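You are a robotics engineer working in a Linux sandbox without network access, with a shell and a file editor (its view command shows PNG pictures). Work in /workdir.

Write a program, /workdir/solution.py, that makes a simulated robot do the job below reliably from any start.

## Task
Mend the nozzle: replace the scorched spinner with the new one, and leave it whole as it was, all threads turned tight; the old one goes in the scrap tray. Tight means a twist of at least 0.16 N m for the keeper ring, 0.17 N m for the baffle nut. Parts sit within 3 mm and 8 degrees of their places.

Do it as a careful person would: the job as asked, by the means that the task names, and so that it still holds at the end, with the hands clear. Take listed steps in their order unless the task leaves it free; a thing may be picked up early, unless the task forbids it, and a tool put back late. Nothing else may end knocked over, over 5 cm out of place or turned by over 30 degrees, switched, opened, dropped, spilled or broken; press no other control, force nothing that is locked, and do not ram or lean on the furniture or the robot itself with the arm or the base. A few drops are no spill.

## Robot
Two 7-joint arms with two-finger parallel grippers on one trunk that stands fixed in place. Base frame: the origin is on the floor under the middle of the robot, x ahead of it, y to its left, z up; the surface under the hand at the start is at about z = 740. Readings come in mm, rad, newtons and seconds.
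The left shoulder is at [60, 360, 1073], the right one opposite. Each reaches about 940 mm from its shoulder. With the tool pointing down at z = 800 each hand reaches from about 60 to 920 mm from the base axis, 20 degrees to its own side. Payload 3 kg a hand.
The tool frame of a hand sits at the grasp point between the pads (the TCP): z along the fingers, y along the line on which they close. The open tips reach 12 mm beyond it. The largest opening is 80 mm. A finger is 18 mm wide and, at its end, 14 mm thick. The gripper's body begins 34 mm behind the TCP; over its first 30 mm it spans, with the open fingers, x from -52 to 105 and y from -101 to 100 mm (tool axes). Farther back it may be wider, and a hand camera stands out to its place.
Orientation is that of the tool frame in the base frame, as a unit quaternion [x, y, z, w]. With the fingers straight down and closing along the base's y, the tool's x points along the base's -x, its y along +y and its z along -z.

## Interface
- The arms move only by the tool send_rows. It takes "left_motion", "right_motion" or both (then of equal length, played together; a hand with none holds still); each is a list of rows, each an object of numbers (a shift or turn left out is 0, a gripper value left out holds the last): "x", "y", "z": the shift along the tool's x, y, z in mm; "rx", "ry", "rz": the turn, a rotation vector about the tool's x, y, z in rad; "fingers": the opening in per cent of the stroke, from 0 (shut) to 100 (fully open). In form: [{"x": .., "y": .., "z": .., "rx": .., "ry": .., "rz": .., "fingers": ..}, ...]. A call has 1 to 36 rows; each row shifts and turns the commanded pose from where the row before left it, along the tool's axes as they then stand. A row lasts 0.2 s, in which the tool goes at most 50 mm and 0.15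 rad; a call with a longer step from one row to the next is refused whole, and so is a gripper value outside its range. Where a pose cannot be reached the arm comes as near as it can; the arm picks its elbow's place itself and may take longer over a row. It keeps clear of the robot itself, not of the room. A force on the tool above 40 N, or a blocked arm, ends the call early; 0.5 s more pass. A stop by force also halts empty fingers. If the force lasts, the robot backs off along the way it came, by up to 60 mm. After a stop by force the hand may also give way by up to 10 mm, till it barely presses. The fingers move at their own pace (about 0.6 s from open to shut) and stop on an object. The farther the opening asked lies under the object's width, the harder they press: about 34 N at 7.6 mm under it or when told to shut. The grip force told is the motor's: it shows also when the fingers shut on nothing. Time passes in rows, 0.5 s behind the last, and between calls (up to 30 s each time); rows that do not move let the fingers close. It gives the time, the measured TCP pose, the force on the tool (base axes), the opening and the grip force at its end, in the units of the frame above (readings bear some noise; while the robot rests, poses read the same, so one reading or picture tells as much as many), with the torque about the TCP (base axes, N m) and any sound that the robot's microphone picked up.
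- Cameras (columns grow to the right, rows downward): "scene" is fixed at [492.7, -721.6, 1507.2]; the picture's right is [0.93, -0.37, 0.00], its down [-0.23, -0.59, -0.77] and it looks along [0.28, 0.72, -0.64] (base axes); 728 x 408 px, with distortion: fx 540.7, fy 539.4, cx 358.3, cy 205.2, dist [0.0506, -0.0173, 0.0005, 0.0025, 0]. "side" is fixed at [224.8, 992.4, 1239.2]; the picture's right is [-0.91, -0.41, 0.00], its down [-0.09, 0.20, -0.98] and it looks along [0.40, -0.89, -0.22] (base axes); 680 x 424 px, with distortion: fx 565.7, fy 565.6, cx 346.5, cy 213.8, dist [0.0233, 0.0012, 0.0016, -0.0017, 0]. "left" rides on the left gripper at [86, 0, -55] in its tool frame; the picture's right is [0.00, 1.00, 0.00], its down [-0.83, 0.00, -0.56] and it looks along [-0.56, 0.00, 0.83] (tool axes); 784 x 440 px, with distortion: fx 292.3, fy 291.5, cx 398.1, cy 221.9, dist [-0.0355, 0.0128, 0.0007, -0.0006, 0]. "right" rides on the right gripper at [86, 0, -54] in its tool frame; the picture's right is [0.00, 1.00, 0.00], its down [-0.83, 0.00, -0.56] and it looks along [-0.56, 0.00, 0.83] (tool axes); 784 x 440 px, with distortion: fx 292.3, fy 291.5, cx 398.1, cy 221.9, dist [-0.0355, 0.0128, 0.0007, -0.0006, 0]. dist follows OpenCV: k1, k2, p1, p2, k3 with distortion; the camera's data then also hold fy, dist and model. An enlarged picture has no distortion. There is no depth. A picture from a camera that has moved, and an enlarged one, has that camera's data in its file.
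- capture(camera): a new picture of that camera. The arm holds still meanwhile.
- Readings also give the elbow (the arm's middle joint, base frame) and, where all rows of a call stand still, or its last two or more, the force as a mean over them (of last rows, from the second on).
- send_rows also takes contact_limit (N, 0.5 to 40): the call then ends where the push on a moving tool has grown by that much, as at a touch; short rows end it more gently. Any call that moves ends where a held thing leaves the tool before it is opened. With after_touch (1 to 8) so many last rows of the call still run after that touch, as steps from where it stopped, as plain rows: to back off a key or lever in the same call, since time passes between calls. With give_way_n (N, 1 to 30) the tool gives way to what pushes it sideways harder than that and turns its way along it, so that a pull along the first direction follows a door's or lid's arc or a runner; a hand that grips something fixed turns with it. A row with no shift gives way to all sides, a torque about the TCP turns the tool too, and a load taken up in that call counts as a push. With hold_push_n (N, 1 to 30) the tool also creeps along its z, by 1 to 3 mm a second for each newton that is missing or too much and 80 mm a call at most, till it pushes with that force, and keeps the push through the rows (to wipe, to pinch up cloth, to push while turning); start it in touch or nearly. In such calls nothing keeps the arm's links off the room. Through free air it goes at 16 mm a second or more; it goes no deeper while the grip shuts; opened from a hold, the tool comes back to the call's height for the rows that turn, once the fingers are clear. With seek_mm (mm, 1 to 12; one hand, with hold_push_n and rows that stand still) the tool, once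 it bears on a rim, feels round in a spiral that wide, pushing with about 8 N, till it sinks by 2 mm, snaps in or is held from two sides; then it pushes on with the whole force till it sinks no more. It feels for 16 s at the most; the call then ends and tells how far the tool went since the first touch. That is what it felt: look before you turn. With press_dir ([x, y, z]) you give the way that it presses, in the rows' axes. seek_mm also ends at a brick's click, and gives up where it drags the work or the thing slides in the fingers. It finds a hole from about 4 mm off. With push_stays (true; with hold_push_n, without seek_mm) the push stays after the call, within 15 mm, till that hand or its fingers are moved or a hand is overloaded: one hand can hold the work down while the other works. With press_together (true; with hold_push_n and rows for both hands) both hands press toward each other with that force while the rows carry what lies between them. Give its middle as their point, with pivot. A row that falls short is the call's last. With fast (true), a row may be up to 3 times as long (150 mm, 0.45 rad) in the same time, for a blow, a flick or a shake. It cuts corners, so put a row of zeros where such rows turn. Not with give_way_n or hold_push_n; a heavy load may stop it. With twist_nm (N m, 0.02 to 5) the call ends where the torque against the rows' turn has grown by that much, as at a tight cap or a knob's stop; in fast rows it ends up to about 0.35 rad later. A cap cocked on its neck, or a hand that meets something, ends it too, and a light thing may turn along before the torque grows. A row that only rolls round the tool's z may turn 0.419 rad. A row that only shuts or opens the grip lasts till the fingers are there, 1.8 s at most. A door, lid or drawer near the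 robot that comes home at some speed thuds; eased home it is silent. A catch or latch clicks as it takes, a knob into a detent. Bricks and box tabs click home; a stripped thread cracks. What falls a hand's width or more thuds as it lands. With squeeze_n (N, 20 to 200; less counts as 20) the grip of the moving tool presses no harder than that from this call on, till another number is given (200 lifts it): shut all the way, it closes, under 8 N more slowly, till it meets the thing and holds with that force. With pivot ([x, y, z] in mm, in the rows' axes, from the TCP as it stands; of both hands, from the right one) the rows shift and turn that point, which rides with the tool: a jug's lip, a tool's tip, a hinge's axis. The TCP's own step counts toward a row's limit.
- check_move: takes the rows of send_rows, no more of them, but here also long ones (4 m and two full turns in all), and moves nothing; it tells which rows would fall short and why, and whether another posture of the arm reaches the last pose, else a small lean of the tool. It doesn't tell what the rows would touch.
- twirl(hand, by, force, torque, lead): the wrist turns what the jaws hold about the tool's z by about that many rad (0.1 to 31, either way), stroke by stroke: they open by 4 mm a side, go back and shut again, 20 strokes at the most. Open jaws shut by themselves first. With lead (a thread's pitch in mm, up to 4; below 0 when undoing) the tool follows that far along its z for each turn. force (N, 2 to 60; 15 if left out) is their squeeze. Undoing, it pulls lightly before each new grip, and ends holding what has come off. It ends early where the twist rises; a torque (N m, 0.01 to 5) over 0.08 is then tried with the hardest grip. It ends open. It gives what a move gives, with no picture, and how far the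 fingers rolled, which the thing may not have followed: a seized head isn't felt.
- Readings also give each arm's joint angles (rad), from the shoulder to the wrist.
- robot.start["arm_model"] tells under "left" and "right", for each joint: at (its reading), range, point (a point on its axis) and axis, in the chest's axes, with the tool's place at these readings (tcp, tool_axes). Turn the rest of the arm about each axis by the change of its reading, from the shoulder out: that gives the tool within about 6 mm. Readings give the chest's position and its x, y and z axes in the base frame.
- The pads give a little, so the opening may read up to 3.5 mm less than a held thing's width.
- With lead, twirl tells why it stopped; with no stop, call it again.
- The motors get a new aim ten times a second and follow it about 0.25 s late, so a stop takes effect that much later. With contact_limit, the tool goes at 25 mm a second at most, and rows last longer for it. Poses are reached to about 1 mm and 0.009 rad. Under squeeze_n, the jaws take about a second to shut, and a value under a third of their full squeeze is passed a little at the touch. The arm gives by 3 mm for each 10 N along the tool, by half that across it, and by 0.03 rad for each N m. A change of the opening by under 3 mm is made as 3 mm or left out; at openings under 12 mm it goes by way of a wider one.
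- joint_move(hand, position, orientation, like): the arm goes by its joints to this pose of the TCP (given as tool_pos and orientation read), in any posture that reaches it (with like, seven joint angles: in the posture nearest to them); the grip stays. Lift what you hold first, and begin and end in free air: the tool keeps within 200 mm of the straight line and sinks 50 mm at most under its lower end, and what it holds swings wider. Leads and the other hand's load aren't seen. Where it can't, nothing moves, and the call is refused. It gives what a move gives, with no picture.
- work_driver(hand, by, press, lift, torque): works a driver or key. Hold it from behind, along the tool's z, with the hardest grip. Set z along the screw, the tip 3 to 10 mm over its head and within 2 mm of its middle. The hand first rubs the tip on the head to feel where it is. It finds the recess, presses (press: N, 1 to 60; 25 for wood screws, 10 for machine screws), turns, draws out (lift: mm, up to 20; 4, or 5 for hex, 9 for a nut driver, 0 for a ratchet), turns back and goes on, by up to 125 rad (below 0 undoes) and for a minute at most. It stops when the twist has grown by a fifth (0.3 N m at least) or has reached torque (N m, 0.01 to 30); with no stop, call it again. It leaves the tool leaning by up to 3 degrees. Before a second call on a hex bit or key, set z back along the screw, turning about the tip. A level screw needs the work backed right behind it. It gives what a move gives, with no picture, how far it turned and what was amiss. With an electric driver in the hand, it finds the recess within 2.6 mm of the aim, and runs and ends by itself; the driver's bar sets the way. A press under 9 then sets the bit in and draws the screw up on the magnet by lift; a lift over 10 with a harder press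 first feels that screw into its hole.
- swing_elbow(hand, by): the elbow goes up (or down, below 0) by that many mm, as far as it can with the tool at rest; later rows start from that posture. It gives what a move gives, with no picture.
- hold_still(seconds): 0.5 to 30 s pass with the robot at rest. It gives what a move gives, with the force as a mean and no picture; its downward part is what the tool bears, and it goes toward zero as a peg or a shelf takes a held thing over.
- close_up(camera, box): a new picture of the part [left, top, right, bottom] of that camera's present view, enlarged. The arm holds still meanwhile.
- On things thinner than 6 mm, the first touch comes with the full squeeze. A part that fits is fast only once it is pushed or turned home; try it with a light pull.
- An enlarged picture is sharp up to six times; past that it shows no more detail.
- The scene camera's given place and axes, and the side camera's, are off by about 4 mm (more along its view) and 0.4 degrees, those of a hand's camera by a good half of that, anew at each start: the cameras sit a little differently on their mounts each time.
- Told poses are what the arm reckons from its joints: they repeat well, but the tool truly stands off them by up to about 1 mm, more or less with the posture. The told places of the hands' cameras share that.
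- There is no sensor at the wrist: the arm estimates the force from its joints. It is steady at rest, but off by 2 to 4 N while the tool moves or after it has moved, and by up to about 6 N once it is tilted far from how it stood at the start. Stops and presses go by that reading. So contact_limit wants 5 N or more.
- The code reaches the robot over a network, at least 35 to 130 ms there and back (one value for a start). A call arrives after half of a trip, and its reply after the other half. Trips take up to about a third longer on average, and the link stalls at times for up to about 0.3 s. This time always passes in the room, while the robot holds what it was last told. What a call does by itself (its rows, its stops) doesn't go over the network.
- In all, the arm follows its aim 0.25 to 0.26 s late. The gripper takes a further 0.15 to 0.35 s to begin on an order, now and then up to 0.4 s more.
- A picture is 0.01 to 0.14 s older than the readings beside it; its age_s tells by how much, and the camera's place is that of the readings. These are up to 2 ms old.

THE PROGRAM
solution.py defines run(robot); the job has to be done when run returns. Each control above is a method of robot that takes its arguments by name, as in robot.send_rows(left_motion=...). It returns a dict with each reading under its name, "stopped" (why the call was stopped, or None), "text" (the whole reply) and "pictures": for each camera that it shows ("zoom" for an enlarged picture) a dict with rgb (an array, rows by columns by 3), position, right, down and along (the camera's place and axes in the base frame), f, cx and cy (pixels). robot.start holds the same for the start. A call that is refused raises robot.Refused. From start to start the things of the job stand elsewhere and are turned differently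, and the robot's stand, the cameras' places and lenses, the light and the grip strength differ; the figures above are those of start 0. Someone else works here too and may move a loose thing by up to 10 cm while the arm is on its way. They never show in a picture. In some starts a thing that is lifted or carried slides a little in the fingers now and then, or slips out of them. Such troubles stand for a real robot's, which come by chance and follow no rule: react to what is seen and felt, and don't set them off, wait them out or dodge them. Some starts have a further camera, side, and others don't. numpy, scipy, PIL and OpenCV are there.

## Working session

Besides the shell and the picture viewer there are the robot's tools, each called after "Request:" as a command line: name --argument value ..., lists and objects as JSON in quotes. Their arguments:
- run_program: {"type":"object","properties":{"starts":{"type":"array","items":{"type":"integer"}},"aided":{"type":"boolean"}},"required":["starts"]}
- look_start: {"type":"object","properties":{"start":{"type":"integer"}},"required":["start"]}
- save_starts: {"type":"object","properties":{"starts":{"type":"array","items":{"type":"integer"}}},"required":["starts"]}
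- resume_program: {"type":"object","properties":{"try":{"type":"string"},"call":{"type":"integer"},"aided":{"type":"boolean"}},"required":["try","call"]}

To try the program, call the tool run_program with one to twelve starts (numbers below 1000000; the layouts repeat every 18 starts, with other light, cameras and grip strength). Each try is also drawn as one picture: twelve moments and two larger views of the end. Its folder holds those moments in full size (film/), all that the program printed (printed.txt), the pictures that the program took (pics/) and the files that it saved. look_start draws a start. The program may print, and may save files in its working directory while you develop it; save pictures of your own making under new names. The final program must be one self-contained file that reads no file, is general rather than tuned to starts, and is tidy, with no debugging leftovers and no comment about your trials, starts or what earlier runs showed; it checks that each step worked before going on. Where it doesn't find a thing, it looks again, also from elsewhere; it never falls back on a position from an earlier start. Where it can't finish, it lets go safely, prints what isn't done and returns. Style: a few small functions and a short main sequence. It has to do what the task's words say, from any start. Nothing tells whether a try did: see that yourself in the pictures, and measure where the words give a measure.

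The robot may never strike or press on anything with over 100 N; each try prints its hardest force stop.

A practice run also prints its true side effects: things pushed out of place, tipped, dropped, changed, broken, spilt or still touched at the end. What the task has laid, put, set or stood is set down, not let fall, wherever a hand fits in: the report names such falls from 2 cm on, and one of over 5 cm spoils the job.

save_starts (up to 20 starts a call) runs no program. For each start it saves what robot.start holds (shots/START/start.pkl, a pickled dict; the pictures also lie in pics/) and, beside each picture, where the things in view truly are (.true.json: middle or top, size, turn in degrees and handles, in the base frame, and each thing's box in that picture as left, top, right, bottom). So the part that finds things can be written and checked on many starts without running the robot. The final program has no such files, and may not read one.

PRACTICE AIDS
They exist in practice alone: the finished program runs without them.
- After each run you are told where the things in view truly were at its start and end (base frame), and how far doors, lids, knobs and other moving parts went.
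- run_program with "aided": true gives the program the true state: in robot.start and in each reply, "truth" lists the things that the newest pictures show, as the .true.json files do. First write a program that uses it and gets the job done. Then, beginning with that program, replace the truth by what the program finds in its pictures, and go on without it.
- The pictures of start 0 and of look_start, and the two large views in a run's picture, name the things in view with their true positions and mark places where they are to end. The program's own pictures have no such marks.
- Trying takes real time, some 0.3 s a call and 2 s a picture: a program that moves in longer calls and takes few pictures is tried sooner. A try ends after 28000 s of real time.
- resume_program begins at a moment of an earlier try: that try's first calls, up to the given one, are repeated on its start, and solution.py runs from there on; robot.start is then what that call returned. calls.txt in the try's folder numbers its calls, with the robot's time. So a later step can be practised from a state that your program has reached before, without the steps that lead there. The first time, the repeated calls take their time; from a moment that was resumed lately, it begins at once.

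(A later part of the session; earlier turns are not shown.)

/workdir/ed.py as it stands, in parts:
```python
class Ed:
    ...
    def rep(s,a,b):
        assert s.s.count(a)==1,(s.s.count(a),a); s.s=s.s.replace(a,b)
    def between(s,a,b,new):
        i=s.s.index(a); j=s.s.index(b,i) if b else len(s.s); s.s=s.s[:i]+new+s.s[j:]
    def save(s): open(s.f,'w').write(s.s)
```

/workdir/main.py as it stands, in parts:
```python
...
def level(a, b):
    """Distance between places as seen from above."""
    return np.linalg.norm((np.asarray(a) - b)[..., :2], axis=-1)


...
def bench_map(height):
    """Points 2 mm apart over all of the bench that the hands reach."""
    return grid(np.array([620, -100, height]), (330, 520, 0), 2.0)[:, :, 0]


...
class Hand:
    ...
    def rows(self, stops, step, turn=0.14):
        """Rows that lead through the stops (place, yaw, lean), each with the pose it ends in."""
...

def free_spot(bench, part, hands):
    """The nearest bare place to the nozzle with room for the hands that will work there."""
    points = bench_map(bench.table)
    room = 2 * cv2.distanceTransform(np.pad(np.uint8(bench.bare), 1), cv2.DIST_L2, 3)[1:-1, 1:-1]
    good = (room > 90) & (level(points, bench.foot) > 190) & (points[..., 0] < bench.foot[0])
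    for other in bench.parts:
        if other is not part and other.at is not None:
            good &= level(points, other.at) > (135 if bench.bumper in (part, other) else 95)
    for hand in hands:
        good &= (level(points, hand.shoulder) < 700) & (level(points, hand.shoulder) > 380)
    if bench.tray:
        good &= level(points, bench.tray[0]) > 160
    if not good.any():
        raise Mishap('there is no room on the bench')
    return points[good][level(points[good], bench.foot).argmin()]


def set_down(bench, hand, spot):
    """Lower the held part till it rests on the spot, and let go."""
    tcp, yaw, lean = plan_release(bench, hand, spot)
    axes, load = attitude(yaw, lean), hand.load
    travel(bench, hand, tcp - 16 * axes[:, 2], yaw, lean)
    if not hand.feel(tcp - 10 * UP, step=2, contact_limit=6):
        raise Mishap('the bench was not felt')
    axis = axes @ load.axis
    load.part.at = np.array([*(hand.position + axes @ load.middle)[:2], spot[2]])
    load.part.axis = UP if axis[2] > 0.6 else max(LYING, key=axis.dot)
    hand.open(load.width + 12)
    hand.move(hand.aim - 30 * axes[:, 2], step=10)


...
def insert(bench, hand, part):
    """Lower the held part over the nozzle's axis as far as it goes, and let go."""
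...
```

```bash
cd /workdir && cat debug.py show.sh ed.py fv.py ev.py h1.py h2.py; ls; ls runs
```

```text
# ======================= development logging only =======================
import pickle as _pk, sys as _sys, time as _time
np.set_printoptions(suppress=True, precision=2, linewidth=200)
class _Spy:
    def __init__(s, r): s._r=r; s.start=r.start; s.Refused=r.Refused; s.truth={}; s.n=0; s.t=0; s.last=r.start
    def __getattr__(s, name):
        def call(**k):
            rep=getattr(s._r,name)(**k); s.n+=1
            T=rep.get('truth'); T=T.get('things') if isinstance(T,dict) else T
            if T is not None and name in('capture','close_up'): s.truth={t['name']:t for t in T}
            if name=='check_move':
                if 'short' in rep['text']: print('      check:',rep['text'][:130])
                return rep
            s.t=rep.get('time',s.t); s.last=rep
            if name in('capture','close_up'): return rep
            h=k.get('hand') or ('left' if 'left_motion' in k else 'right')
            R=Rotation.from_quat(rep[h+'_orientation']).as_matrix()
            x=' / '.join(l for l in rep['text'].split('\n') if not l.startswith(('left_','right_','chest','time','right joints','left joints')))
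            x=x.replace("the force on the tool changed by as much as was asked; the commanded pose now lies on the row's line, as far along as the tool got",'touch')
            o={a:(len(b) if 'motion' in a else b) for a,b in k.items() if a!='hand'}
            print('    #%d %.0fs %s'%(s.n,s.t,name[:5]),*['%s=%s'%(a[:5],b) for a,b in o.items()],rep[h+'_tool_pos'],'yaw %.2f lean %.2f'%(np.arctan2(-R[0,1],R[1,1]),np.arcsin(R[2,0])),'F',rep[h+'_ft_force'],'gap',rep[h+'_finger_gap'],('>> '+x) if x else '')
            return rep
        return call
_fit=fit; _N=[0]; _ctx=[None,None]
def fit(views,part,guess,reach,axis=UP):
    score,place=_fit(views,part,guess,reach,axis); who=_sys._getframe(1).f_code.co_name
    if who=='<genexpr>': who=_sys._getframe(3).f_code.co_name.replace('<genexpr>','search')
    name=part.name; t=_spy.truth.get({'new spinner':'spinner'}.get(name,name))
    new=not _ctx[0] is views[-1]; _ctx[0]=views[-1]; _N[0]+=new
    tr=None if t is None else np.array(t['centre'])-part.middle(axis)
    if new: print('  FIT%d'%_N[0],who,name,place,'score %.2f'%score,'d_guess',place-guess,'' if t is None else 'err %s tilt %s yaw %s'%(place-tr,t['tilt'],t['yaw']))
    elif score>0.4: print('      alt',axis,place,'score %.2f'%score,'' if t is None else 'err %s'%(place-tr))
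    if SAVE and new: _pk.dump(dict(views=[(v.camera,v.eye) for v in views],guess=guess,reach=reach,place=place,score=score,name=name,who=who,truth=t),open('fit%03d.pkl'%_N[0],'wb'))
    return score,place
def _trace(f):
    def g(bench,*a,**k):
        print('%s%s'%('' if f.__name__ in('take_off','scrap','put_on','find_nozzle') else ' ',f.__name__),*[x.name for x in a if isinstance(x,Part)],'#%d'%_spy.n)
        r=f(bench,*a,**k)
        if f.__name__=='find_nozzle': print(' NOZZLE',bench.foot,'handle',np.degrees(bench.handle),'shift',bench.right.camera_shift,'tray',bench.tray)
        if f.__name__=='choose': print('  plan',r)
        return r
    g.__name__=f.__name__; return g
for _n in 'take_off scrap put_on find_nozzle search grasp lift park insert tighten press_home empty_hands choose'.split(): globals()[_n]=_trace(globals()[_n])
_is=is_itself
def is_itself(bench,part,view,place,axis):
    if part in (bench.old,bench.new):
        ring=replace(part, top=((19, 9, ALL),), under=((19, 16, ALL),)); c=np.median(view.colours(next(ring.edges(place[None], axis, view.eye)))[0], 0); print('  COLOUR',part.name,c,'r-b %.2f'%(c[0]-c[2]))
    return _is(bench,part,view,place,axis)
_run=run; SAVE=True
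def run(robot):
    global _spy
    _spy=_Spy(robot); t0=_time.time(); _run(_spy); print('END sim %.0f s, real %.0f s, cpu %.0f'%(_spy.t,_time.time()-t0,_time.process_time()))
#!/bin/bash
# brief log of a run
for d in "$@"; do echo "=== $d"; cut -c1-250 runs/$d*/printed.txt | sed -e 's/send_ //' -e 's/ lean -\?0.0[01]//' | grep -E "^[a-zA-Z]|NOZZLE|heard|left the|seek|reach|empty|search [a-z ]*#|40 N|blocked" | grep -v "heard: \(pop\|snap\)$" | tr '\n' ';' | sed -e 's/take_off /-/g; s/put_on /+/g; s/rubber //g; s/baffle //g; s/ ring//g; s/  */ /g'; echo; done
class Ed:
    def __init__(s,f='main.py'): s.f=f; s.s=open(f).read()
    def rep(s,a,b):
        assert s.s.count(a)==1,(s.s.count(a),a); s.s=s.s.replace(a,b)
    def between(s,a,b,new):
        i=s.s.index(a); j=s.s.index(b,i) if b else len(s.s); s.s=s.s[:i]+new+s.s[j:]
    def save(s): open(s.f,'w').write(s.s)
import pickle,sys,glob,numpy as np
from PIL import Image, ImageDraw
def sheet(files,out,cols=4,w=392):
    ims=[]
    for f in files:
        d=pickle.load(open(f,'rb')); im=Image.fromarray(d['views'][-1][0]['rgb']).resize((w,int(w*440/784)),Image.LANCZOS)
        ImageDraw.Draw(im).text((3,3),'%s %s %s %.2f'%(f[-10:-4],d['who'],d['name'],d['score']),fill=(255,255,0)); ims.append(im)
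    H=ims[0].height; M=Image.new('RGB',(w*cols,H*((len(ims)+cols-1)//cols)))
    for k,i in enumerate(ims): M.paste(i,((k%cols)*w,(k//cols)*H))
    M.save(out)
if __name__=='__main__':
    r=sys.argv[1]; sheet(['runs/%s/fit%03d.pkl'%(r,int(n)) for n in sys.argv[3:]],'o.png',int(sys.argv[2]),1568//int(sys.argv[2]))
import pickle,glob,sys,numpy as np,cv2
from PIL import Image, ImageDraw
import importlib, main as M
np.set_printoptions(suppress=True,precision=2,linewidth=200)
UP=M.UP
def mk(ce):
    v=M.View(ce[0],0); v.eye=ce[1]; return v
PARTS={p.name:p for p in M.make_parts()}
def pose(view,part,guess,reach):
    places=M.grid(guess,reach,2.0).reshape(-1,3)
    axes=[UP]+[-UP]*bool(part.under)+[max(M.LYING,key=lambda a:view.match(part,a,places,2.0).max())]
    return [(*M.fit([view],part,guess,reach,a),a) for a in axes]
def draw(view,part,place,axis,text='',w=520,crop=None):
    im=Image.fromarray(view.camera['rgb']).resize((1568,880),Image.LANCZOS); d=ImageDraw.Draw(im)
    allp=[]
    for pts in part.edges(np.array([place]),axis,view.eye):
        for x,y in (view.project(pts)[0]+0.5)*2: d.ellipse([x-2,y-2,x+2,y+2],fill=(0,255,0)); allp.append((x,y))
    allp=np.array(allp); c=(allp.min(0)+allp.max(0))/2; h=np.ptp(allp,axis=0).max()*0.62
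    im=im.crop([int(c[0]-h),int(c[1]-h),int(c[0]+h),int(c[1]+h)]).resize((w,w),Image.LANCZOS); ImageDraw.Draw(im).text((3,3),text,fill=(255,255,0)); return im
def sheet(ims,cols,out='o.png'):
    W,H=ims[0].size; S=Image.new('RGB',(W*cols,H*((len(ims)+cols-1)//cols)))
    for k,i in enumerate(ims): S.paste(i,((k%cols)*W,(k//cols)*H))
    S.save(out)
def tn(n): return {'new spinner':'spinner'}.get(n,n)
def cases(run,fits=(),sv='*'):
    for n in fits:
        d=pickle.load(open('runs/%s/fit%03d.pkl'%(run,n),'rb')); yield 'f%d'%n,mk(d['views'][0]),PARTS[d['name']],d['truth']
    for f in sorted(glob.glob('runs/%s/sv_%s.pkl'%(run,sv))):
        d=pickle.load(open(f,'rb'))
        for n,z in d['zoom'].items(): yield f[-9:-4],mk(z),PARTS[n],d['truth'][tn(n)]
if __name__=='__main__':
    ims=[]
    for tag,v,p,t in cases('019_start9',range(6,11)):
        g=np.array([*t['centre'][:2],740.3]); r=pose(v,p,g+[3,-2,0],(12,12,0)); s,pl,a=max(r,key=lambda x:x[0])
        print(tag,p.name,'scores',np.array([x[0] for x in r]),'axis',a,'err',(pl-g)[:2])
        ims.append(draw(v,p,pl,a,'%s %.2f'%(tag,s),w=260))
    sheet(ims,6)

def setup9(robot):
    global _spy
    _spy=_Spy(robot); b=Bench(_spy)
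    b.foot=np.array([659.7,-189.7,740.3]); b.table=740.3; b.handle=np.radians(250); b.right.camera_shift=np.array([-0.05,2.65,-0.15]); b.tray=(np.array([812.96,45.59,744.]),2.05)
    for p,xy in zip(b.parts,[(515.8,-314.9),(629.3,-2.1),(628.5,-389.9),(531.8,0.3),(821.8,50.3),(567,-103)]): p.at=np.array([*xy,740.3])
    b.old.at[2]=744.3
    return b
def tr(name):
    return _spy.truth.get({'new spinner':'spinner'}.get(name,name))
def survey_save(b,tag):
    for k,w in enumerate(survey(b)):
        T=dict(_spy.truth); z={}
        for p in b.parts:
            t=T.get({'new spinner':'spinner'}.get(p.name,p.name))
            if t and p is not b.old and t['tilt']>20:
                g=np.array([*t['centre'][:2],b.table]); v=b.right.close_up(w,p,g,(12,12,0)); z[p.name]=(v.camera,v.eye)
        _pk.dump(dict(wide=(w.camera,w.eye),zoom=z,truth=T),open('sv_%s%d.pkl'%(tag,k),'wb'))
def tip(b,p,fake_axis=None):
    """tip by about 80 degrees, whatever its pose; the pose is then read from the truth"""
    h=b.right; keep=p.axis
    inspect(b,h,p); p.axis=keep
    if fake_axis is not None: p.axis=fake_axis
    grasp(b,h,p); lift(b,h,p); park(b,h)
    h.move(h.aim-60*h.aim_axes[:,2]); h.look(); t=tr(p.name); print('TIPPED',p.name,t,p.axis)
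    if t: p.at=np.array([*t['centre'][:2],b.table])
def run(robot):
    b=setup9(robot); use(b,b.right)
    for _ in zip(range(3),survey(b)): pass
    for p in (b.bumper,b.keeper,b.nut,b.new,b.disc):
        try: tip(b,p,-UP)
        except Mishap as m: print('MISHAP',m); empty_hands(b)
    survey_save(b,'side')
    for p in (b.bumper,b.keeper,b.nut,b.new,b.disc):
        try: inspect(b,b.right,p)
        except Mishap as m: print('MISHAP',m); empty_hands(b)
def run(robot):
    b=setup9(robot); use(b,b.right)
    st=[(b.bumper,(475,-190),(0.07,-1)),(b.keeper,(536,-446),(-0.2,0.98)),(b.nut,(596,79),(-0.84,0.54)),(b.new,(652,-485),(0.63,-0.78)),(b.disc,(504,92),(0.05,1))]
    for p,xy,a in st: p.at=np.array([*xy,b.table]); p.axis=np.array([*a,0.])/np.hypot(*a)
    for _ in zip(range(3),survey(b)): pass
    h=b.right
    for p,_,_ in st:
        try:
            grasp(b,h,p); lift(b,h,p); park(b,h)
            h.move(h.aim+60*UP); h.look(); t=tr(p.name); print('TIPPED',p.name,t,p.axis)
            if t: p.at=np.array([*t['centre'][:2],b.table])
            p.axis=UP; inspect(b,h,p)
        except Mishap as m: print('MISHAP',m); empty_hands(b)
    survey_save(b,'flip')
base.py
cal0.pkl
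debug.py
e1.py
e10.py
e11.py
e2.py
e3.py
e4.py
e5.py
e6.py
e7.py
e8.py
e9.py
ed.py
ev.py
fv.py
h1.py
h2.py
main.py
main_v1.py
mont.py
o.png
pics
runs
shots
show.sh
solution.py
start0
t1.py
t2.py
t3.py
t4.py
t5.py
t6.py
t7.py
t8.py
t9.py
v1.py
vis0.py
002_start0
003_start0
004_start0
005_start0
006_start0
007_start0
008_start0
009_start0
010_start0
011_start0
012_start0
013_start0
014_start0
015_start0
016_start0
017_start1
018_start2
018_start3
018_start4
018_start5
018_start7
018_start9
019_start9
020_start9
```

```bash
cd /workdir && sed -n 305,505p main.py
```

```text
                return True
        self.aim = self.aim + (self.position - self.aim) / 2
        drift = rotation_between(self.aim_axes, self.axes)
        self.aim_axes = self.aim_axes @ Rotation.from_rotvec(drift / 2).as_matrix()
        return False

    def feel(self, place, **options):
        return self.follow([(place, self.yaw(), self.lean())], **options)

    def go(self, stops, **options):
        if self.follow(stops, **options):
            raise Mishap('the hand met something')

    def move(self, place, yaw=None, lean=None, **options):
        yaw, lean = self.yaw() if yaw is None else yaw, self.lean() if lean is None else lean
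        self.go([(place, yaw, lean)], **options)

    def reaches(self, stops):
        rows = [row for row, _, _ in self.rows(stops, 200, 0.5)]
        return 'fall short' not in self.robot.check_move(**{self.side + '_motion': rows})['text']

    def open(self, gap):
        self.load = None
        self.send([{'fingers': min(100.0, gap / 0.8)}])

    def close(self, width, give=3.5):
        self.send([{'fingers': 0.0}], squeeze_n=200)
        if not width - give < self.gap < width + 2:
            raise Mishap(f'the fingers closed to {self.gap} mm, not on the part')

    def twirl(self, **options):
        """Returns how far the fingers rolled."""
        reply = self.robot.twirl(hand=self.side, force=30, **options)
        self.read(reply, resync=True)
        return reply.get('fingers rolled', 0.0)

    def look(self):
        picture = self.robot.capture(camera=self.side)['pictures'][self.side]
        return View(picture, self.axes @ self.camera_shift)

    def close_up(self, wide, part, place, margin):
        """An enlarged picture of the part and the margin round it."""
        corners = grid(0, (1, 1, 1), 1.0).reshape(-1, 3)
        pixels = wide.project(place + part.middle(UP) + corners * (part.width / 2 + np.array(margin)))
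        size = np.array(wide.light.shape[1::-1])
        half = np.clip(np.ptp(pixels, axis=0) / size, 1 / 6, 1).max() * size / 2
        middle = np.clip((pixels.min(0) + pixels.max(0)) / 2, half, size - half)
        box = [int(v) for v in (*(middle - half), *(middle + half))]
        picture = self.robot.close_up(camera=self.side, box=box)['pictures']['zoom']
        return View(picture, self.axes @ self.camera_shift)


def clearance(path, axes, gap, balls, table):
    """The least room round the hand while its TCP is at the points of the path."""
    fingers = [((-9, -gap / 2 - 15, -34), (9, gap / 2 + 15, TIP)),
               ((-9, -gap / 2 - 26, -34), (9, gap / 2 + 26, -14))]
    low, high = np.array(HAND_BOXES + fingers, float).transpose(1, 0, 2)[:, :, None, None]
    centres = (balls[:, :3] - path[:, None]) @ axes
    outside = np.maximum(0, np.maximum(low - centres, centres - high))
    lowest = np.minimum(low * axes[2], high * axes[2]).sum(-1)[:len(HAND_BOXES)].min()
    return min((np.linalg.norm(outside, axis=-1) - balls[:, 3]).min(), path[:, 2].min() + lowest - table)


# ---------------------------------------------------------------- the bench

class Bench:
    """The hands, and what is known of the things before them."""

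    def __init__(self, robot):
        self.left, self.right = Hand(robot, 'left'), Hand(robot, 'right')
        self.parts = make_parts()
        self.bumper, self.nut, self.disc, self.keeper, self.old, self.new = self.parts
        self.table = TABLE
        self.foot = None        # where the nozzle's axis meets the bench
        self.handle = 0.0       # turn of the nozzle's handle
        self.tray = None        # middle of its floor, and its turn
        self.bare = False       # which points of the bench map were seen to be bare

    def on_nozzle(self, part):
        return level(part.at, self.foot) < 15 and part.at[2] > self.table + 100

    def seat(self, part):
        return self.foot + part.seat * UP

    def obstacles(self, but):
        def placed(balls, origin, turn):
            return np.c_[origin + Rotation.from_euler('z', turn).apply(balls[:, :3]), balls[:, 3]]
        balls = [placed(NOZZLE_BALLS, self.foot, self.handle)]
        if self.tray:
            balls.append(placed(TRAY_BALLS, self.tray[0] - 4 * UP, self.tray[1]))
        for part in self.parts:
            if part is not but and part.at is not None:
                top = part.at + 2 * part.middle(part.axis)
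                balls.append([[*(top - part.width / 3 * UP), part.width / 2 + 2]])
        return np.vstack(balls)


def clear_height(bench, hand):
    hanging = hand.load.middle[2] + hand.load.part.width / 2 if hand.load else 0
    return bench.table + HEAD_TOP + 15 + max(TIP, hanging)


def way_up(bench, hand, place, yaw, lean):
    """Stops from a pose out along the tool, then straight up till the hand is over everything."""
    corner = place - attitude(yaw, lean)[:, 2] * max(0, bench.table + 75 - place[2]) / np.cos(lean)
    top = corner + max(0, clear_height(bench, hand) - corner[2]) * UP
    return [(place, yaw, lean), (corner, yaw, lean), (top, yaw, lean)]


def rise_clear(bench, hand):
    if hand.aim[2] < clear_height(bench, hand) - 2:
        hand.go(way_up(bench, hand, hand.aim, hand.yaw(), hand.lean())[1:], step=20)


def travel(bench, hand, place, yaw, lean=0.0):
    """Bring the hand to a pose: over everything, and warily where it may meet something."""
    stops = [(place, yaw, lean)]
    aside = np.linalg.norm(((place - hand.aim) @ hand.aim_axes)[:2])
    if aside > 8 or abs(yaw - hand.yaw()) + abs(lean - hand.lean()) > 0.1:
        *stops, top = way_up(bench, hand, place, yaw, lean)
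        rise_clear(bench, hand)
        hand.move(*top)
    if place[2] < min(hand.aim[2], clear_height(bench, hand)) - 1:
        hand.go(stops[::-1], step=5, contact_limit=10)
    elif np.linalg.norm(place - hand.aim) > 2:
        hand.go(stops[:1], step=20)


def rest(bench, hand):
    place = np.array([400, 470 * hand.sign, bench.table + 350])
    if np.linalg.norm(hand.aim - place) > 20:
        travel(bench, hand, place, 0.0)


def use(bench, hand):
    """Clear the bench for one hand."""
    rest(bench, bench.left if hand is bench.right else bench.right)
    return hand


def attitudes(hand):
    for lean in LEANS:
        for yaw in hand.middle_yaw + np.arange(-2.7, 2.71, 0.15):
            yield yaw, lean, attitude(yaw, lean)


def choose(bench, hand, part, poses):
    """Of the poses (cost, TCP, yaw, lean), the best one that has room round it and is in reach."""
    balls, rated = bench.obstacles(but=part), []
    for cost, tcp, yaw, lean in poses:
        stops, axes = way_up(bench, hand, tcp, yaw, lean), attitude(yaw, lean)
        path = np.r_[np.linspace(tcp, stops[1][0], 5), np.linspace(stops[1][0], stops[2][0], 10)]
        room = clearance(path, axes, part.width + 16, balls, bench.table)
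        stretch = level(path - 190 * axes[:, 2], hand.shoulder).max()
        if room > 1 and stretch < 805:
            facing = np.arctan2(*(tcp - hand.shoulder)[1::-1])
            cost += 10 * abs(lean) + 3 * (lean != 0) + abs(yaw - facing) + stretch / 50 - min(room, 14)
            rated.append((cost, stops))
    start = way_up(bench, hand, hand.aim, hand.yaw(), hand.lean())[1:]
    for _, stops in sorted(rated, key=lambda entry: entry[0])[:80]:
        if hand.reaches(start + stops[::-1]):
            return stops[0]
    raise Mishap('no pose of the hand has room there')


def by_wall(bench, part, lean):
    """Off the nozzle the rubber bumper stays round only if it is held by its wall."""
    return part is bench.bumper and part.axis[2] == 1 and lean == 0 and not bench.on_nozzle(part)


def plan_grip(bench, hand, part):
    """A grip across the part's axis; for a fallen part, one that lets the hand right it."""
    if bench.on_nozzle(part):
        return np.array([*bench.foot[:2], part.at[2] + part.grip]), 0.0, 0.0
    back, poses = part.grip - part.height / 2 if part.axis[2] == 1 else 8, []
    for yaw, lean, axes in attitudes(hand):
        tcp = part.at + part.middle(part.axis) - back * axes[:, 2]
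        tcp[2] = max(tcp[2], bench.table + 2 + TIP * np.cos(lean) + 9 * np.sin(abs(lean)))
        if by_wall(bench, part, lean):
            tcp = part.at + (part.height + 1) * UP + (part.width - WALL) / 2 * axes[:, 1]
        if abs(part.axis @ axes[:, 1]) < 0.08:
            righted = max(attitude(0, later)[2] @ (part.axis @ axes) for later in LEANS)
            poses.append((-100 * righted, tcp, yaw, lean))
    return choose(bench, hand, part, poses)


def plan_release(bench, hand, spot):
    """A pose in which the held part rests on the spot, as upright as it can."""
    load, poses = hand.load, []
    for yaw, lean, axes in attitudes(hand):
        axis = axes @ load.axis
        poses.append((-1000 * axis[2], spot + load.part.middle(axis) - axes @ load.middle, yaw, lean))
    return choose(bench, hand, load.part, poses)


# ---------------------------------------------------------------- finding things

def survey(bench):
    """Wide pictures of the bench, from one lookout after another."""
    hand = use(bench, bench.right)
    for x, y in LOOKOUTS:
```

```bash
cd /workdir && grep -n -E "plan|reach|MISHAP|TIPPED" runs/019_start9/printed.txt runs/020_start9/printed.txt | cut -c1-330 | grep -v "check:" | head -80
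```

```text
runs/019_start9/printed.txt:4:  plan (array([ 512.06, -290.18,  795.3 ]), np.float64(0.1499999999999988), 0.0)
runs/019_start9/printed.txt:11:  plan (array([ 512.11, -315.27,  774.5 ]), np.float64(0.1499999999999988), -0.45)
runs/019_start9/printed.txt:25:  plan (array([ 470.48, -195.29,  778.5 ]), np.float64(1.499999999999998), 0.95)
runs/019_start9/printed.txt:34:TIPPED rubber bumper {'name': 'rubber bumper', 'centre': [475.0, -190.0, 769.0], 'size': [59.0, 59.0, 54.0], 'yaw': -4.0, 'tilt': 90, 'foot_top_z': [734.0, 804.0]} [-0. -1.  0.]
runs/019_start9/printed.txt:36:  plan (array([531.8,   0.3, 761.3]), np.float64(0.5999999999999985), 0.0)
runs/019_start9/printed.txt:43:  plan (array([529.18,  -1.91, 757.02]), np.float64(0.5999999999999985), -0.45)
runs/019_start9/printed.txt:67:  plan (array([ 537.92, -444.54,  765.42]), np.float64(-1.3500000000000003), 0.95)
runs/019_start9/printed.txt:76:TIPPED keeper ring {'name': 'keeper ring', 'centre': [536.0, -446.0, 759.0], 'size': [38.0, 38.0, 15.0], 'yaw': -167.0, 'tilt': 90, 'foot_top_z': [737.0, 782.0]} [-0.17  0.98  0.  ]
runs/019_start9/printed.txt:78:  plan (array([629.3,  -2.1, 755.3]), np.float64(0.5999999999999985), 0.0)
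runs/019_start9/printed.txt:85:  plan (array([626.27,  -3.46, 757.02]), np.float64(0.4499999999999986), -0.45)
runs/019_start9/printed.txt:107:  plan (array([600.03,  84.38, 761.69]), np.float64(-0.7500000000000007), 0.7)
runs/019_start9/printed.txt:116:TIPPED baffle nut {'name': 'baffle nut', 'centre': [596.0, 79.0, 753.0], 'size': [25.0, 25.0, 12.0], 'yaw': -123.0, 'tilt': 90, 'foot_top_z': [736.0, 769.0]} [-0.77  0.64  0.  ]
runs/019_start9/printed.txt:118:  plan (array([ 567. , -103. ,  754.8]), np.float64(0.1499999999999988), 0.0)
runs/019_start9/printed.txt:126:  plan (array([ 563.56, -103.12,  757.02]), np.float64(0.1499999999999988), -0.45)
runs/019_start9/printed.txt:156:  plan (array([ 653.18, -486.03,  769.78]), np.float64(2.2499999999999973), 0.95)
runs/019_start9/printed.txt:165:TIPPED new spinner {'name': 'spinner', 'centre': [652.0, -485.0, 764.0], 'size': [47.0, 47.0, 16.0], 'yaw': -141.0, 'tilt': 90, 'foot_top_z': [736.0, 791.0]} [ 0.64 -0.77  0.  ]
runs/019_start9/printed.txt:167:  plan (array([ 628.5, -389.9,  754.3]), np.float64(0.8999999999999984), 0.0)
runs/019_start9/printed.txt:174:  plan (array([ 626.99, -386.51,  757.02]), np.float64(-1.2000000000000004), -0.45)
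runs/019_start9/printed.txt:203:  plan (array([500.85,  88.  , 764.96]), np.float64(-1.5000000000000002), 0.95)
runs/019_start9/printed.txt:212:TIPPED baffle disc {'name': 'baffle disc', 'centre': [504.0, 92.0, 758.0], 'size': [35.0, 35.0, 8.0], 'yaw': 4.0, 'tilt': 90, 'foot_top_z': [735.0, 780.0]} [0. 1. 0.]
runs/019_start9/printed.txt:220:  plan (array([ 474.75, -193.47,  777.  ]), np.float64(1.499999999999998), -0.45)
runs/019_start9/printed.txt:225:  plan (array([ 535.24, -442.6 ,  766.5 ]), np.float64(-1.3500000000000003), -0.45)
runs/019_start9/printed.txt:232:  plan (array([593.99,  80.87, 760.31]), np.float64(-0.7500000000000007), -0.35)
runs/019_start9/printed.txt:239:  plan (array([ 654.19, -487.71,  771.  ]), np.float64(2.2499999999999973), -0.45)
runs/019_start9/printed.txt:247:  plan (array([503.75,  95.47, 765.  ]), np.float64(-1.5000000000000002), -0.45)
runs/020_start9/printed.txt:7:  plan (array([ 475.28, -193.47,  777.  ]), np.float64(1.649999999999998), -0.45)
runs/020_start9/printed.txt:17:  plan (array([505.26, -72.15, 776.83]), np.float64(3.4499999999999975), 0.95)
runs/020_start9/printed.txt:20:    #18 992s send_ right=36 conta=10 [440.9, -103.0, 928.8] yaw -2.89 lean 0.87 F [-3.6, 2.5, 2.7] gap 30.7 >> right hand out of reach, approached as far as the arm can: row 16 (row 16: joint 6 at its end (1 is at the shoulder); short by 6.0 mm and 0.017 rad)
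runs/020_start9/printed.txt:21:MISHAP the arm does not reach there
runs/020_start9/printed.txt:29:  plan (array([504.93, -70.06, 776.83]), np.float64(3.149999999999997), 0.95)
runs/020_start9/printed.txt:41:  plan (array([ 535.24, -442.6 ,  766.5 ]), np.float64(-1.3500000000000003), -0.45)
runs/020_start9/printed.txt:52:  plan (array([ 510.07, -313.15,  761.36]), np.float64(2.9999999999999973), 0.7)
runs/020_start9/printed.txt:56:    #45 1051s send_ right=36 conta=10 [465.4, -306.6, 894.8] yaw 3.00 lean 0.70 F [-2.6, 0.2, 2.5] gap 37.1 >> right hand out of reach, approached as far as the arm can: row 16 (row 16: joint 4, 6 at its end (1 is at the shoulder); short by 6.0 mm and 0.0 rad)
runs/020_start9/printed.txt:57:MISHAP the arm does not reach there
runs/020_start9/printed.txt:66:  plan (array([ 511.03, -310.66,  761.36]), np.float64(2.549999999999997), 0.7)
runs/020_start9/printed.txt:78:  plan (array([594.69,  79.9 , 760.64]), np.float64(-0.6000000000000008), -0.2)
runs/020_start9/printed.txt:88:  plan (array([ 629.08, -378.79,  758.89]), np.float64(3.299999999999997), 0.7)
runs/020_start9/printed.txt:91:    #71 1108s send_ right=36 conta=10 [582.7, -386.5, 836.1] yaw -2.98 lean 0.69 F [-2.8, 2.2, 2.4] gap 23.8 >> right hand out of reach, approached as far as the arm can: row 27 (row 27: joint 6, 7 at its end (1 is at the shoulder); short by 7.0 mm and 0.017 rad)
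runs/020_start9/printed.txt:92:MISHAP the arm does not reach there
runs/020_start9/printed.txt:97:  plan (array([ 637.09, -381.9 ,  758.89]), np.float64(-0.9000000000000006), 0.7)
runs/020_start9/printed.txt:109:  plan (array([ 654.19, -487.71,  771.  ]), np.float64(2.2499999999999973), -0.45)
runs/020_start9/printed.txt:119:  plan (array([484.21, 185.08, 762.96]), np.float64(3.299999999999997), 0.7)
runs/020_start9/printed.txt:128:TIPPED new spinner {'name': 'spinner', 'centre': [497.0, 186.0, 748.0], 'size': [47.0, 47.0, 16.0], 'yaw': -3.0, 'tilt': 180, 'foot_top_z': [740.0, 756.0]} [0. 0. 1.]
runs/020_start9/printed.txt:130:  plan (array([497. , 186. , 754.8]), np.float64(0.8999999999999984), 0.0)
runs/020_start9/printed.txt:139:  plan (array([504.36,  97.14, 763.92]), np.float64(1.499999999999998), 0.7)
runs/020_start9/printed.txt:150:MISHAP there is no room on the bench
runs/020_start9/printed.txt:174:    except Mishap as m: print('MISHAP',m); empty_hands(b)
```

```bash
cd /workdir && cat > /tmp/e.py <<'EOF'
import sys; sys.path.insert(0,'/workdir')
from ed import Ed
e=Ed()
e.between("def free_spot(", "def set_down(", '''def free_spot(bench, part, hands):
    """A bare place near the nozzle, with room for the hands that will work there."""
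    points = bench_map(bench.table)
    room = 2 * cv2.distanceTransform(np.pad(np.uint8(bench.bare), 1), cv2.DIST_L2, 3)[1:-1, 1:-1]
    lacks = [90 - room, 190 - level(points, bench.foot), (points[..., 0] - bench.foot[0]) / 4]
    for other in bench.parts:
        if other is not part and other.at is not None:
            lacks.append((135 if bench.bumper in (part, other) else 95) - level(points, other.at))
    for hand in hands:
        lacks.append(np.abs(level(points, hand.shoulder) - 540) - 160)
    if bench.tray:
        lacks.append(160 - level(points, bench.tray[0]))
    cost = level(points, bench.foot) + 30 * np.maximum(np.max(lacks, 0), 0)
    return points.reshape(-1, 3)[cost.argmin()]


''')
e.rep("self.rows(stops, 200, 0.5)]","self.rows(stops, 60, 0.3)]")
e.rep("""            cost += 10 * abs(lean) + 3 * (lean != 0) + abs(yaw - facing) + stretch / 50 - min(room, 14)
""","""            cost += 10 * abs(lean) + 3 * (lean != 0) + 2 * abs(yaw - facing) - min(room, 14)
            cost += abs(stretch - 600) / 50
""")
e.save()
EOF
python /tmp/e.py && cat main.py debug.py > solution.py && python -c "import solution"
```

```text
(no output)
```

Request:
run_program --starts '[4,5]' --aided true

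```text
start 4: the program ran to its end; ended at 1078 s after 307 calls; force stops 0; side effects: none; picture: runs/021_start4/film.png
truly, at the start (base frame, mm): spinner middle [712.0, -22.0, 748.0], turned -113.0 degrees; baffle disc middle [660.0, -140.0, 909.0], turned -20.0 degrees; keeper ring middle [660.0, -140.0, 897.0], turned -20.0 degrees; baffle nut middle [660.0, -140.0, 919.0], turned -20.0 degrees; rubber bumper middle [660.0, -140.0, 883.0], turned -20.0 degrees; scrap top [721.0, 114.0, 744.0], turned -103.0 degrees; scrap tray middle [721.0, 114.0, 755.0], turned -103.0 degrees
truly, at the end (base frame, mm): spinner middle [660.0, -140.0, 888.0], turned -46.0 degrees; baffle disc middle [660.0, -139.0, 909.0], turned -20.0 degrees; keeper ring middle [660.0, -140.0, 897.0], turned 75.0 degrees; baffle nut middle [660.0, -140.0, 919.0], turned 144.0 degrees; rubber bumper middle [660.0, -140.0, 883.0], turned -11.0 degrees; scorched spinner middle [724.0, 117.0, 752.0], turned -2.0 degrees; scrap top [721.0, 115.0, 744.0], turned -103.0 degrees
5 lean -0.00 F [-1.0, -3.1, -1.3] gap 23.6 
    #285 1045s send_ right=1 squee=200 [610.1, -299.0, 795.4] yaw 0.15 lean -0.00 F [-1.0, -2.9, -1.2] gap 9.2 
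 lift rubber bumper #285
    #286 1046s send_ right=3 [610.1, -299.4, 815.5] yaw 0.15 lean -0.00 F [-1.4, -2.3, -2.3] gap 9.2 
 insert rubber bumper #286
    #287 1049s send_ right=11 [609.6, -299.1, 997.8] yaw 0.15 lean -0.00 F [-0.7, -2.4, -3.1] gap 9.2 
    #288 1051s send_ right=5 [660.8, -113.8, 999.6] yaw -0.00 lean 0.00 F [-0.4, -2.9, -1.9] gap 9.2 
  FIT31 insert rubber bumper [ 661.47 -137.85  945.35] score 0.55 d_guess [0.05 1.75 0.35] err [1.47 0.15 0.35] tilt 1 yaw -11.0
    #291 1052s send_ right=3 [659.5, -114.4, 988.8] yaw -0.00 lean 0.00 F [0.1, -3.6, -1.4] gap 9.2 
    #292 1058s send_ right=25 conta=6 [660.3, -114.6, 938.8] yaw -0.00 lean 0.00 F [-1.2, -1.5, -1.2] gap 9.2 
    #293 1059s send_ right=1 [660.3, -114.7, 938.8] yaw -0.00 lean 0.00 F [-1.2, -1.5, -0.6] gap 21.2 
put_on rubber bumper #293
    #294 1060s send_ right=2 [660.0, -115.0, 952.1] yaw -0.00 lean 0.00 F [-1.9, -2.6, -3.0] gap 21.2 
    #295 1061s send_ right=1 [659.5, -139.0, 965.3] yaw -0.00 lean -0.00 F [-0.3, -2.6, -0.5] gap 21.2 
  FIT32 inspect rubber bumper [ 660.6  -139.85  857.95] score 0.79 d_guess [  0.4   -0.15 -14.65] err [0.6  0.15 0.95] tilt 0 yaw -11.0
 grasp rubber bumper #297
    #298 1063s send_ right=1 [660.3, -139.3, 966.0] yaw -0.00 lean -0.00 F [0.2, -2.6, -0.2] gap 74.4 
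    #299 1065s send_ right=9 conta=10 [660.1, -138.9, 924.5] yaw -0.00 lean -0.00 F [-0.6, -3.0, -1.6] gap 74.4 
    #300 1067s send_ right=7 conta=8 [660.0, -140.1, 899.3] yaw -0.00 lean 0.00 F [-1.6, -2.5, -1.1] gap 74.4 
    #301 1069s send_ right=1 squee=200 [660.0, -140.1, 899.2] yaw -0.00 lean 0.00 F [-1.6, -2.6, -1.1] gap 57.6 
 press_home rubber bumper #301
    #302 1072s send_ right=17 conta=24 [660.3, -139.7, 898.1] yaw -0.00 lean 0.00 F [-1.3, -2.8, -0.6] gap 57.6 >> heard: snap / stopped in row 11 (right hand): touch
    #303 1073s send_ right=1 [660.3, -139.7, 898.1] yaw -0.00 lean 0.00 F [-1.6, -2.8, -0.7] gap 79.6 
put_on rubber bumper #303
    #304 1074s send_ right=4 [659.7, -139.7, 965.4] yaw -0.00 lean -0.00 F [0.3, -3.4, -1.6] gap 79.6 
  FIT33 inspect rubber bumper [ 660.2  -139.85  857.  ] score 0.74 d_guess [  0.    -0.15 -15.6 ] err [0.2  0.15 1.  ] tilt 0 yaw -11.0
    #307 1078s send_ right=11 [399.8, -470.1, 1089.6] yaw 0.00 lean -0.00 F [-0.6, -1.5, -1.3] gap 79.6 
END sim 1078 s, real 469 s, cpu 26

start 5: the program ran to its end; ended at 1073 s after 333 calls; force stops 0; side effects: none; picture: runs/021_start5/film.png
truly, at the start (base frame, mm): spinner middle [743.0, -38.0, 748.0], turned -11.0 degrees; baffle disc middle [710.0, -140.0, 909.0], turned -20.0 degrees; keeper ring middle [710.0, -140.0, 897.0], turned -20.0 degrees; baffle nut middle [710.0, -140.0, 919.0], turned -20.0 degrees; rubber bumper middle [710.0, -140.0, 883.0], turned -20.0 degrees; scrap top [575.0, 9.0, 744.0], turned 135.0 degrees
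truly, at the end (base frame, mm): spinner middle [710.0, -140.0, 888.0], turned 76.0 degrees; baffle disc middle [711.0, -140.0, 909.0], turned -21.0 degrees; keeper ring middle [710.0, -140.0, 897.0], turned 109.0 degrees; baffle nut middle [710.0, -140.0, 919.0], turned 144.0 degrees; rubber bumper middle [710.0, -140.0, 883.0], turned -35.0 degrees; scorched spinner middle [577.0, 9.0, 752.0], turned 58.0 degrees; scrap top [575.0, 9.0, 744.0], turned 135.0 degrees
.0] yaw 0.45 lean -0.00 F [-0.4, -0.2, 0.3] gap 24.1 
    #311 1039s send_ right=1 squee=200 [521.1, -152.2, 795.1] yaw 0.45 lean -0.00 F [-0.5, 0.0, 0.5] gap 9.2 
 lift rubber bumper #311
    #312 1040s send_ right=3 [521.2, -152.8, 815.2] yaw 0.45 lean 0.00 F [0.4, -0.7, -0.6] gap 9.2 
 insert rubber bumper #312
    #313 1043s send_ right=11 [521.2, -152.3, 996.9] yaw 0.45 lean 0.01 F [-0.5, 0.8, -1.0] gap 9.2 
    #314 1044s send_ right=5 [710.2, -114.0, 1000.7] yaw 0.00 lean -0.00 F [-0.1, -0.3, 0.0] gap 8.8 
  FIT32 insert rubber bumper [ 712.55 -137.35  943.3 ] score 0.36 d_guess [ 1.85  2.45 -2.3 ] err [ 2.55  1.65 -2.7 ] tilt 3 yaw -34.0
    #317 1046s send_ right=3 [709.2, -113.6, 987.6] yaw 0.00 lean 0.00 F [-1.5, -1.8, -0.8] gap 8.8 
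    #318 1051s send_ right=25 conta=6 [709.5, -114.1, 937.5] yaw 0.00 lean 0.00 F [-0.6, -0.5, 0.6] gap 8.8 
    #319 1052s send_ right=1 [709.6, -114.1, 937.7] yaw 0.00 lean 0.00 F [-0.6, -0.4, 1.2] gap 21.1 
put_on rubber bumper #319
    #320 1053s send_ right=2 [709.7, -114.2, 950.8] yaw 0.00 lean 0.00 F [0.4, -1.4, -0.7] gap 21.1 
    #321 1054s send_ right=1 [708.9, -139.6, 964.6] yaw 0.00 lean -0.00 F [-0.5, -0.8, -0.3] gap 21.1 
  FIT33 inspect rubber bumper [ 709.4  -139.75  857.35] score 0.82 d_guess [ -0.4    0.25 -14.45] err [-0.6   0.25  0.35] tilt 0 yaw -35.0
 grasp rubber bumper #323
    #324 1056s send_ right=1 [709.1, -139.7, 965.0] yaw 0.00 lean -0.00 F [-0.4, -0.7, 0.3] gap 73.8 
    #325 1058s send_ right=9 conta=10 [709.4, -139.0, 923.7] yaw 0.00 lean -0.00 F [-0.2, -0.3, 1.3] gap 73.8 
    #326 1060s send_ right=7 conta=8 [709.6, -140.1, 898.6] yaw 0.00 lean -0.00 F [-0.4, -0.2, -0.5] gap 73.8 
    #327 1062s send_ right=1 squee=200 [709.5, -140.0, 898.7] yaw 0.00 lean -0.00 F [-0.5, -0.4, -0.4] gap 57.8 
 press_home rubber bumper #327
    #328 1066s send_ right=17 conta=24 [709.4, -139.9, 897.4] yaw 0.00 lean -0.01 F [-1.5, -1.4, 2.0] gap 57.8 >> heard: snap / stopped in row 17 (right hand): touch
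    #329 1067s send_ right=1 [709.3, -140.3, 896.6] yaw 0.00 lean 0.00 F [0.1, -0.6, -0.4] gap 79.6 
put_on rubber bumper #329
    #330 1069s send_ right=4 [710.1, -140.2, 964.2] yaw -0.01 lean 0.01 F [-0.5, -0.4, 0.1] gap 79.6 
  FIT34 inspect rubber bumper [ 709.65 -140.    856.5 ] score 0.80 d_guess [ -0.15   0.   -15.3 ] err [-0.35  0.    0.5 ] tilt 0 yaw -35.0
    #333 1073s send_ right=12 [401.6, -469.7, 1091.1] yaw 0.00 lean 0.00 F [-1.3, -1.1, 0.6] gap 79.6 
END sim 1073 s, real 465 s, cpu 28
```

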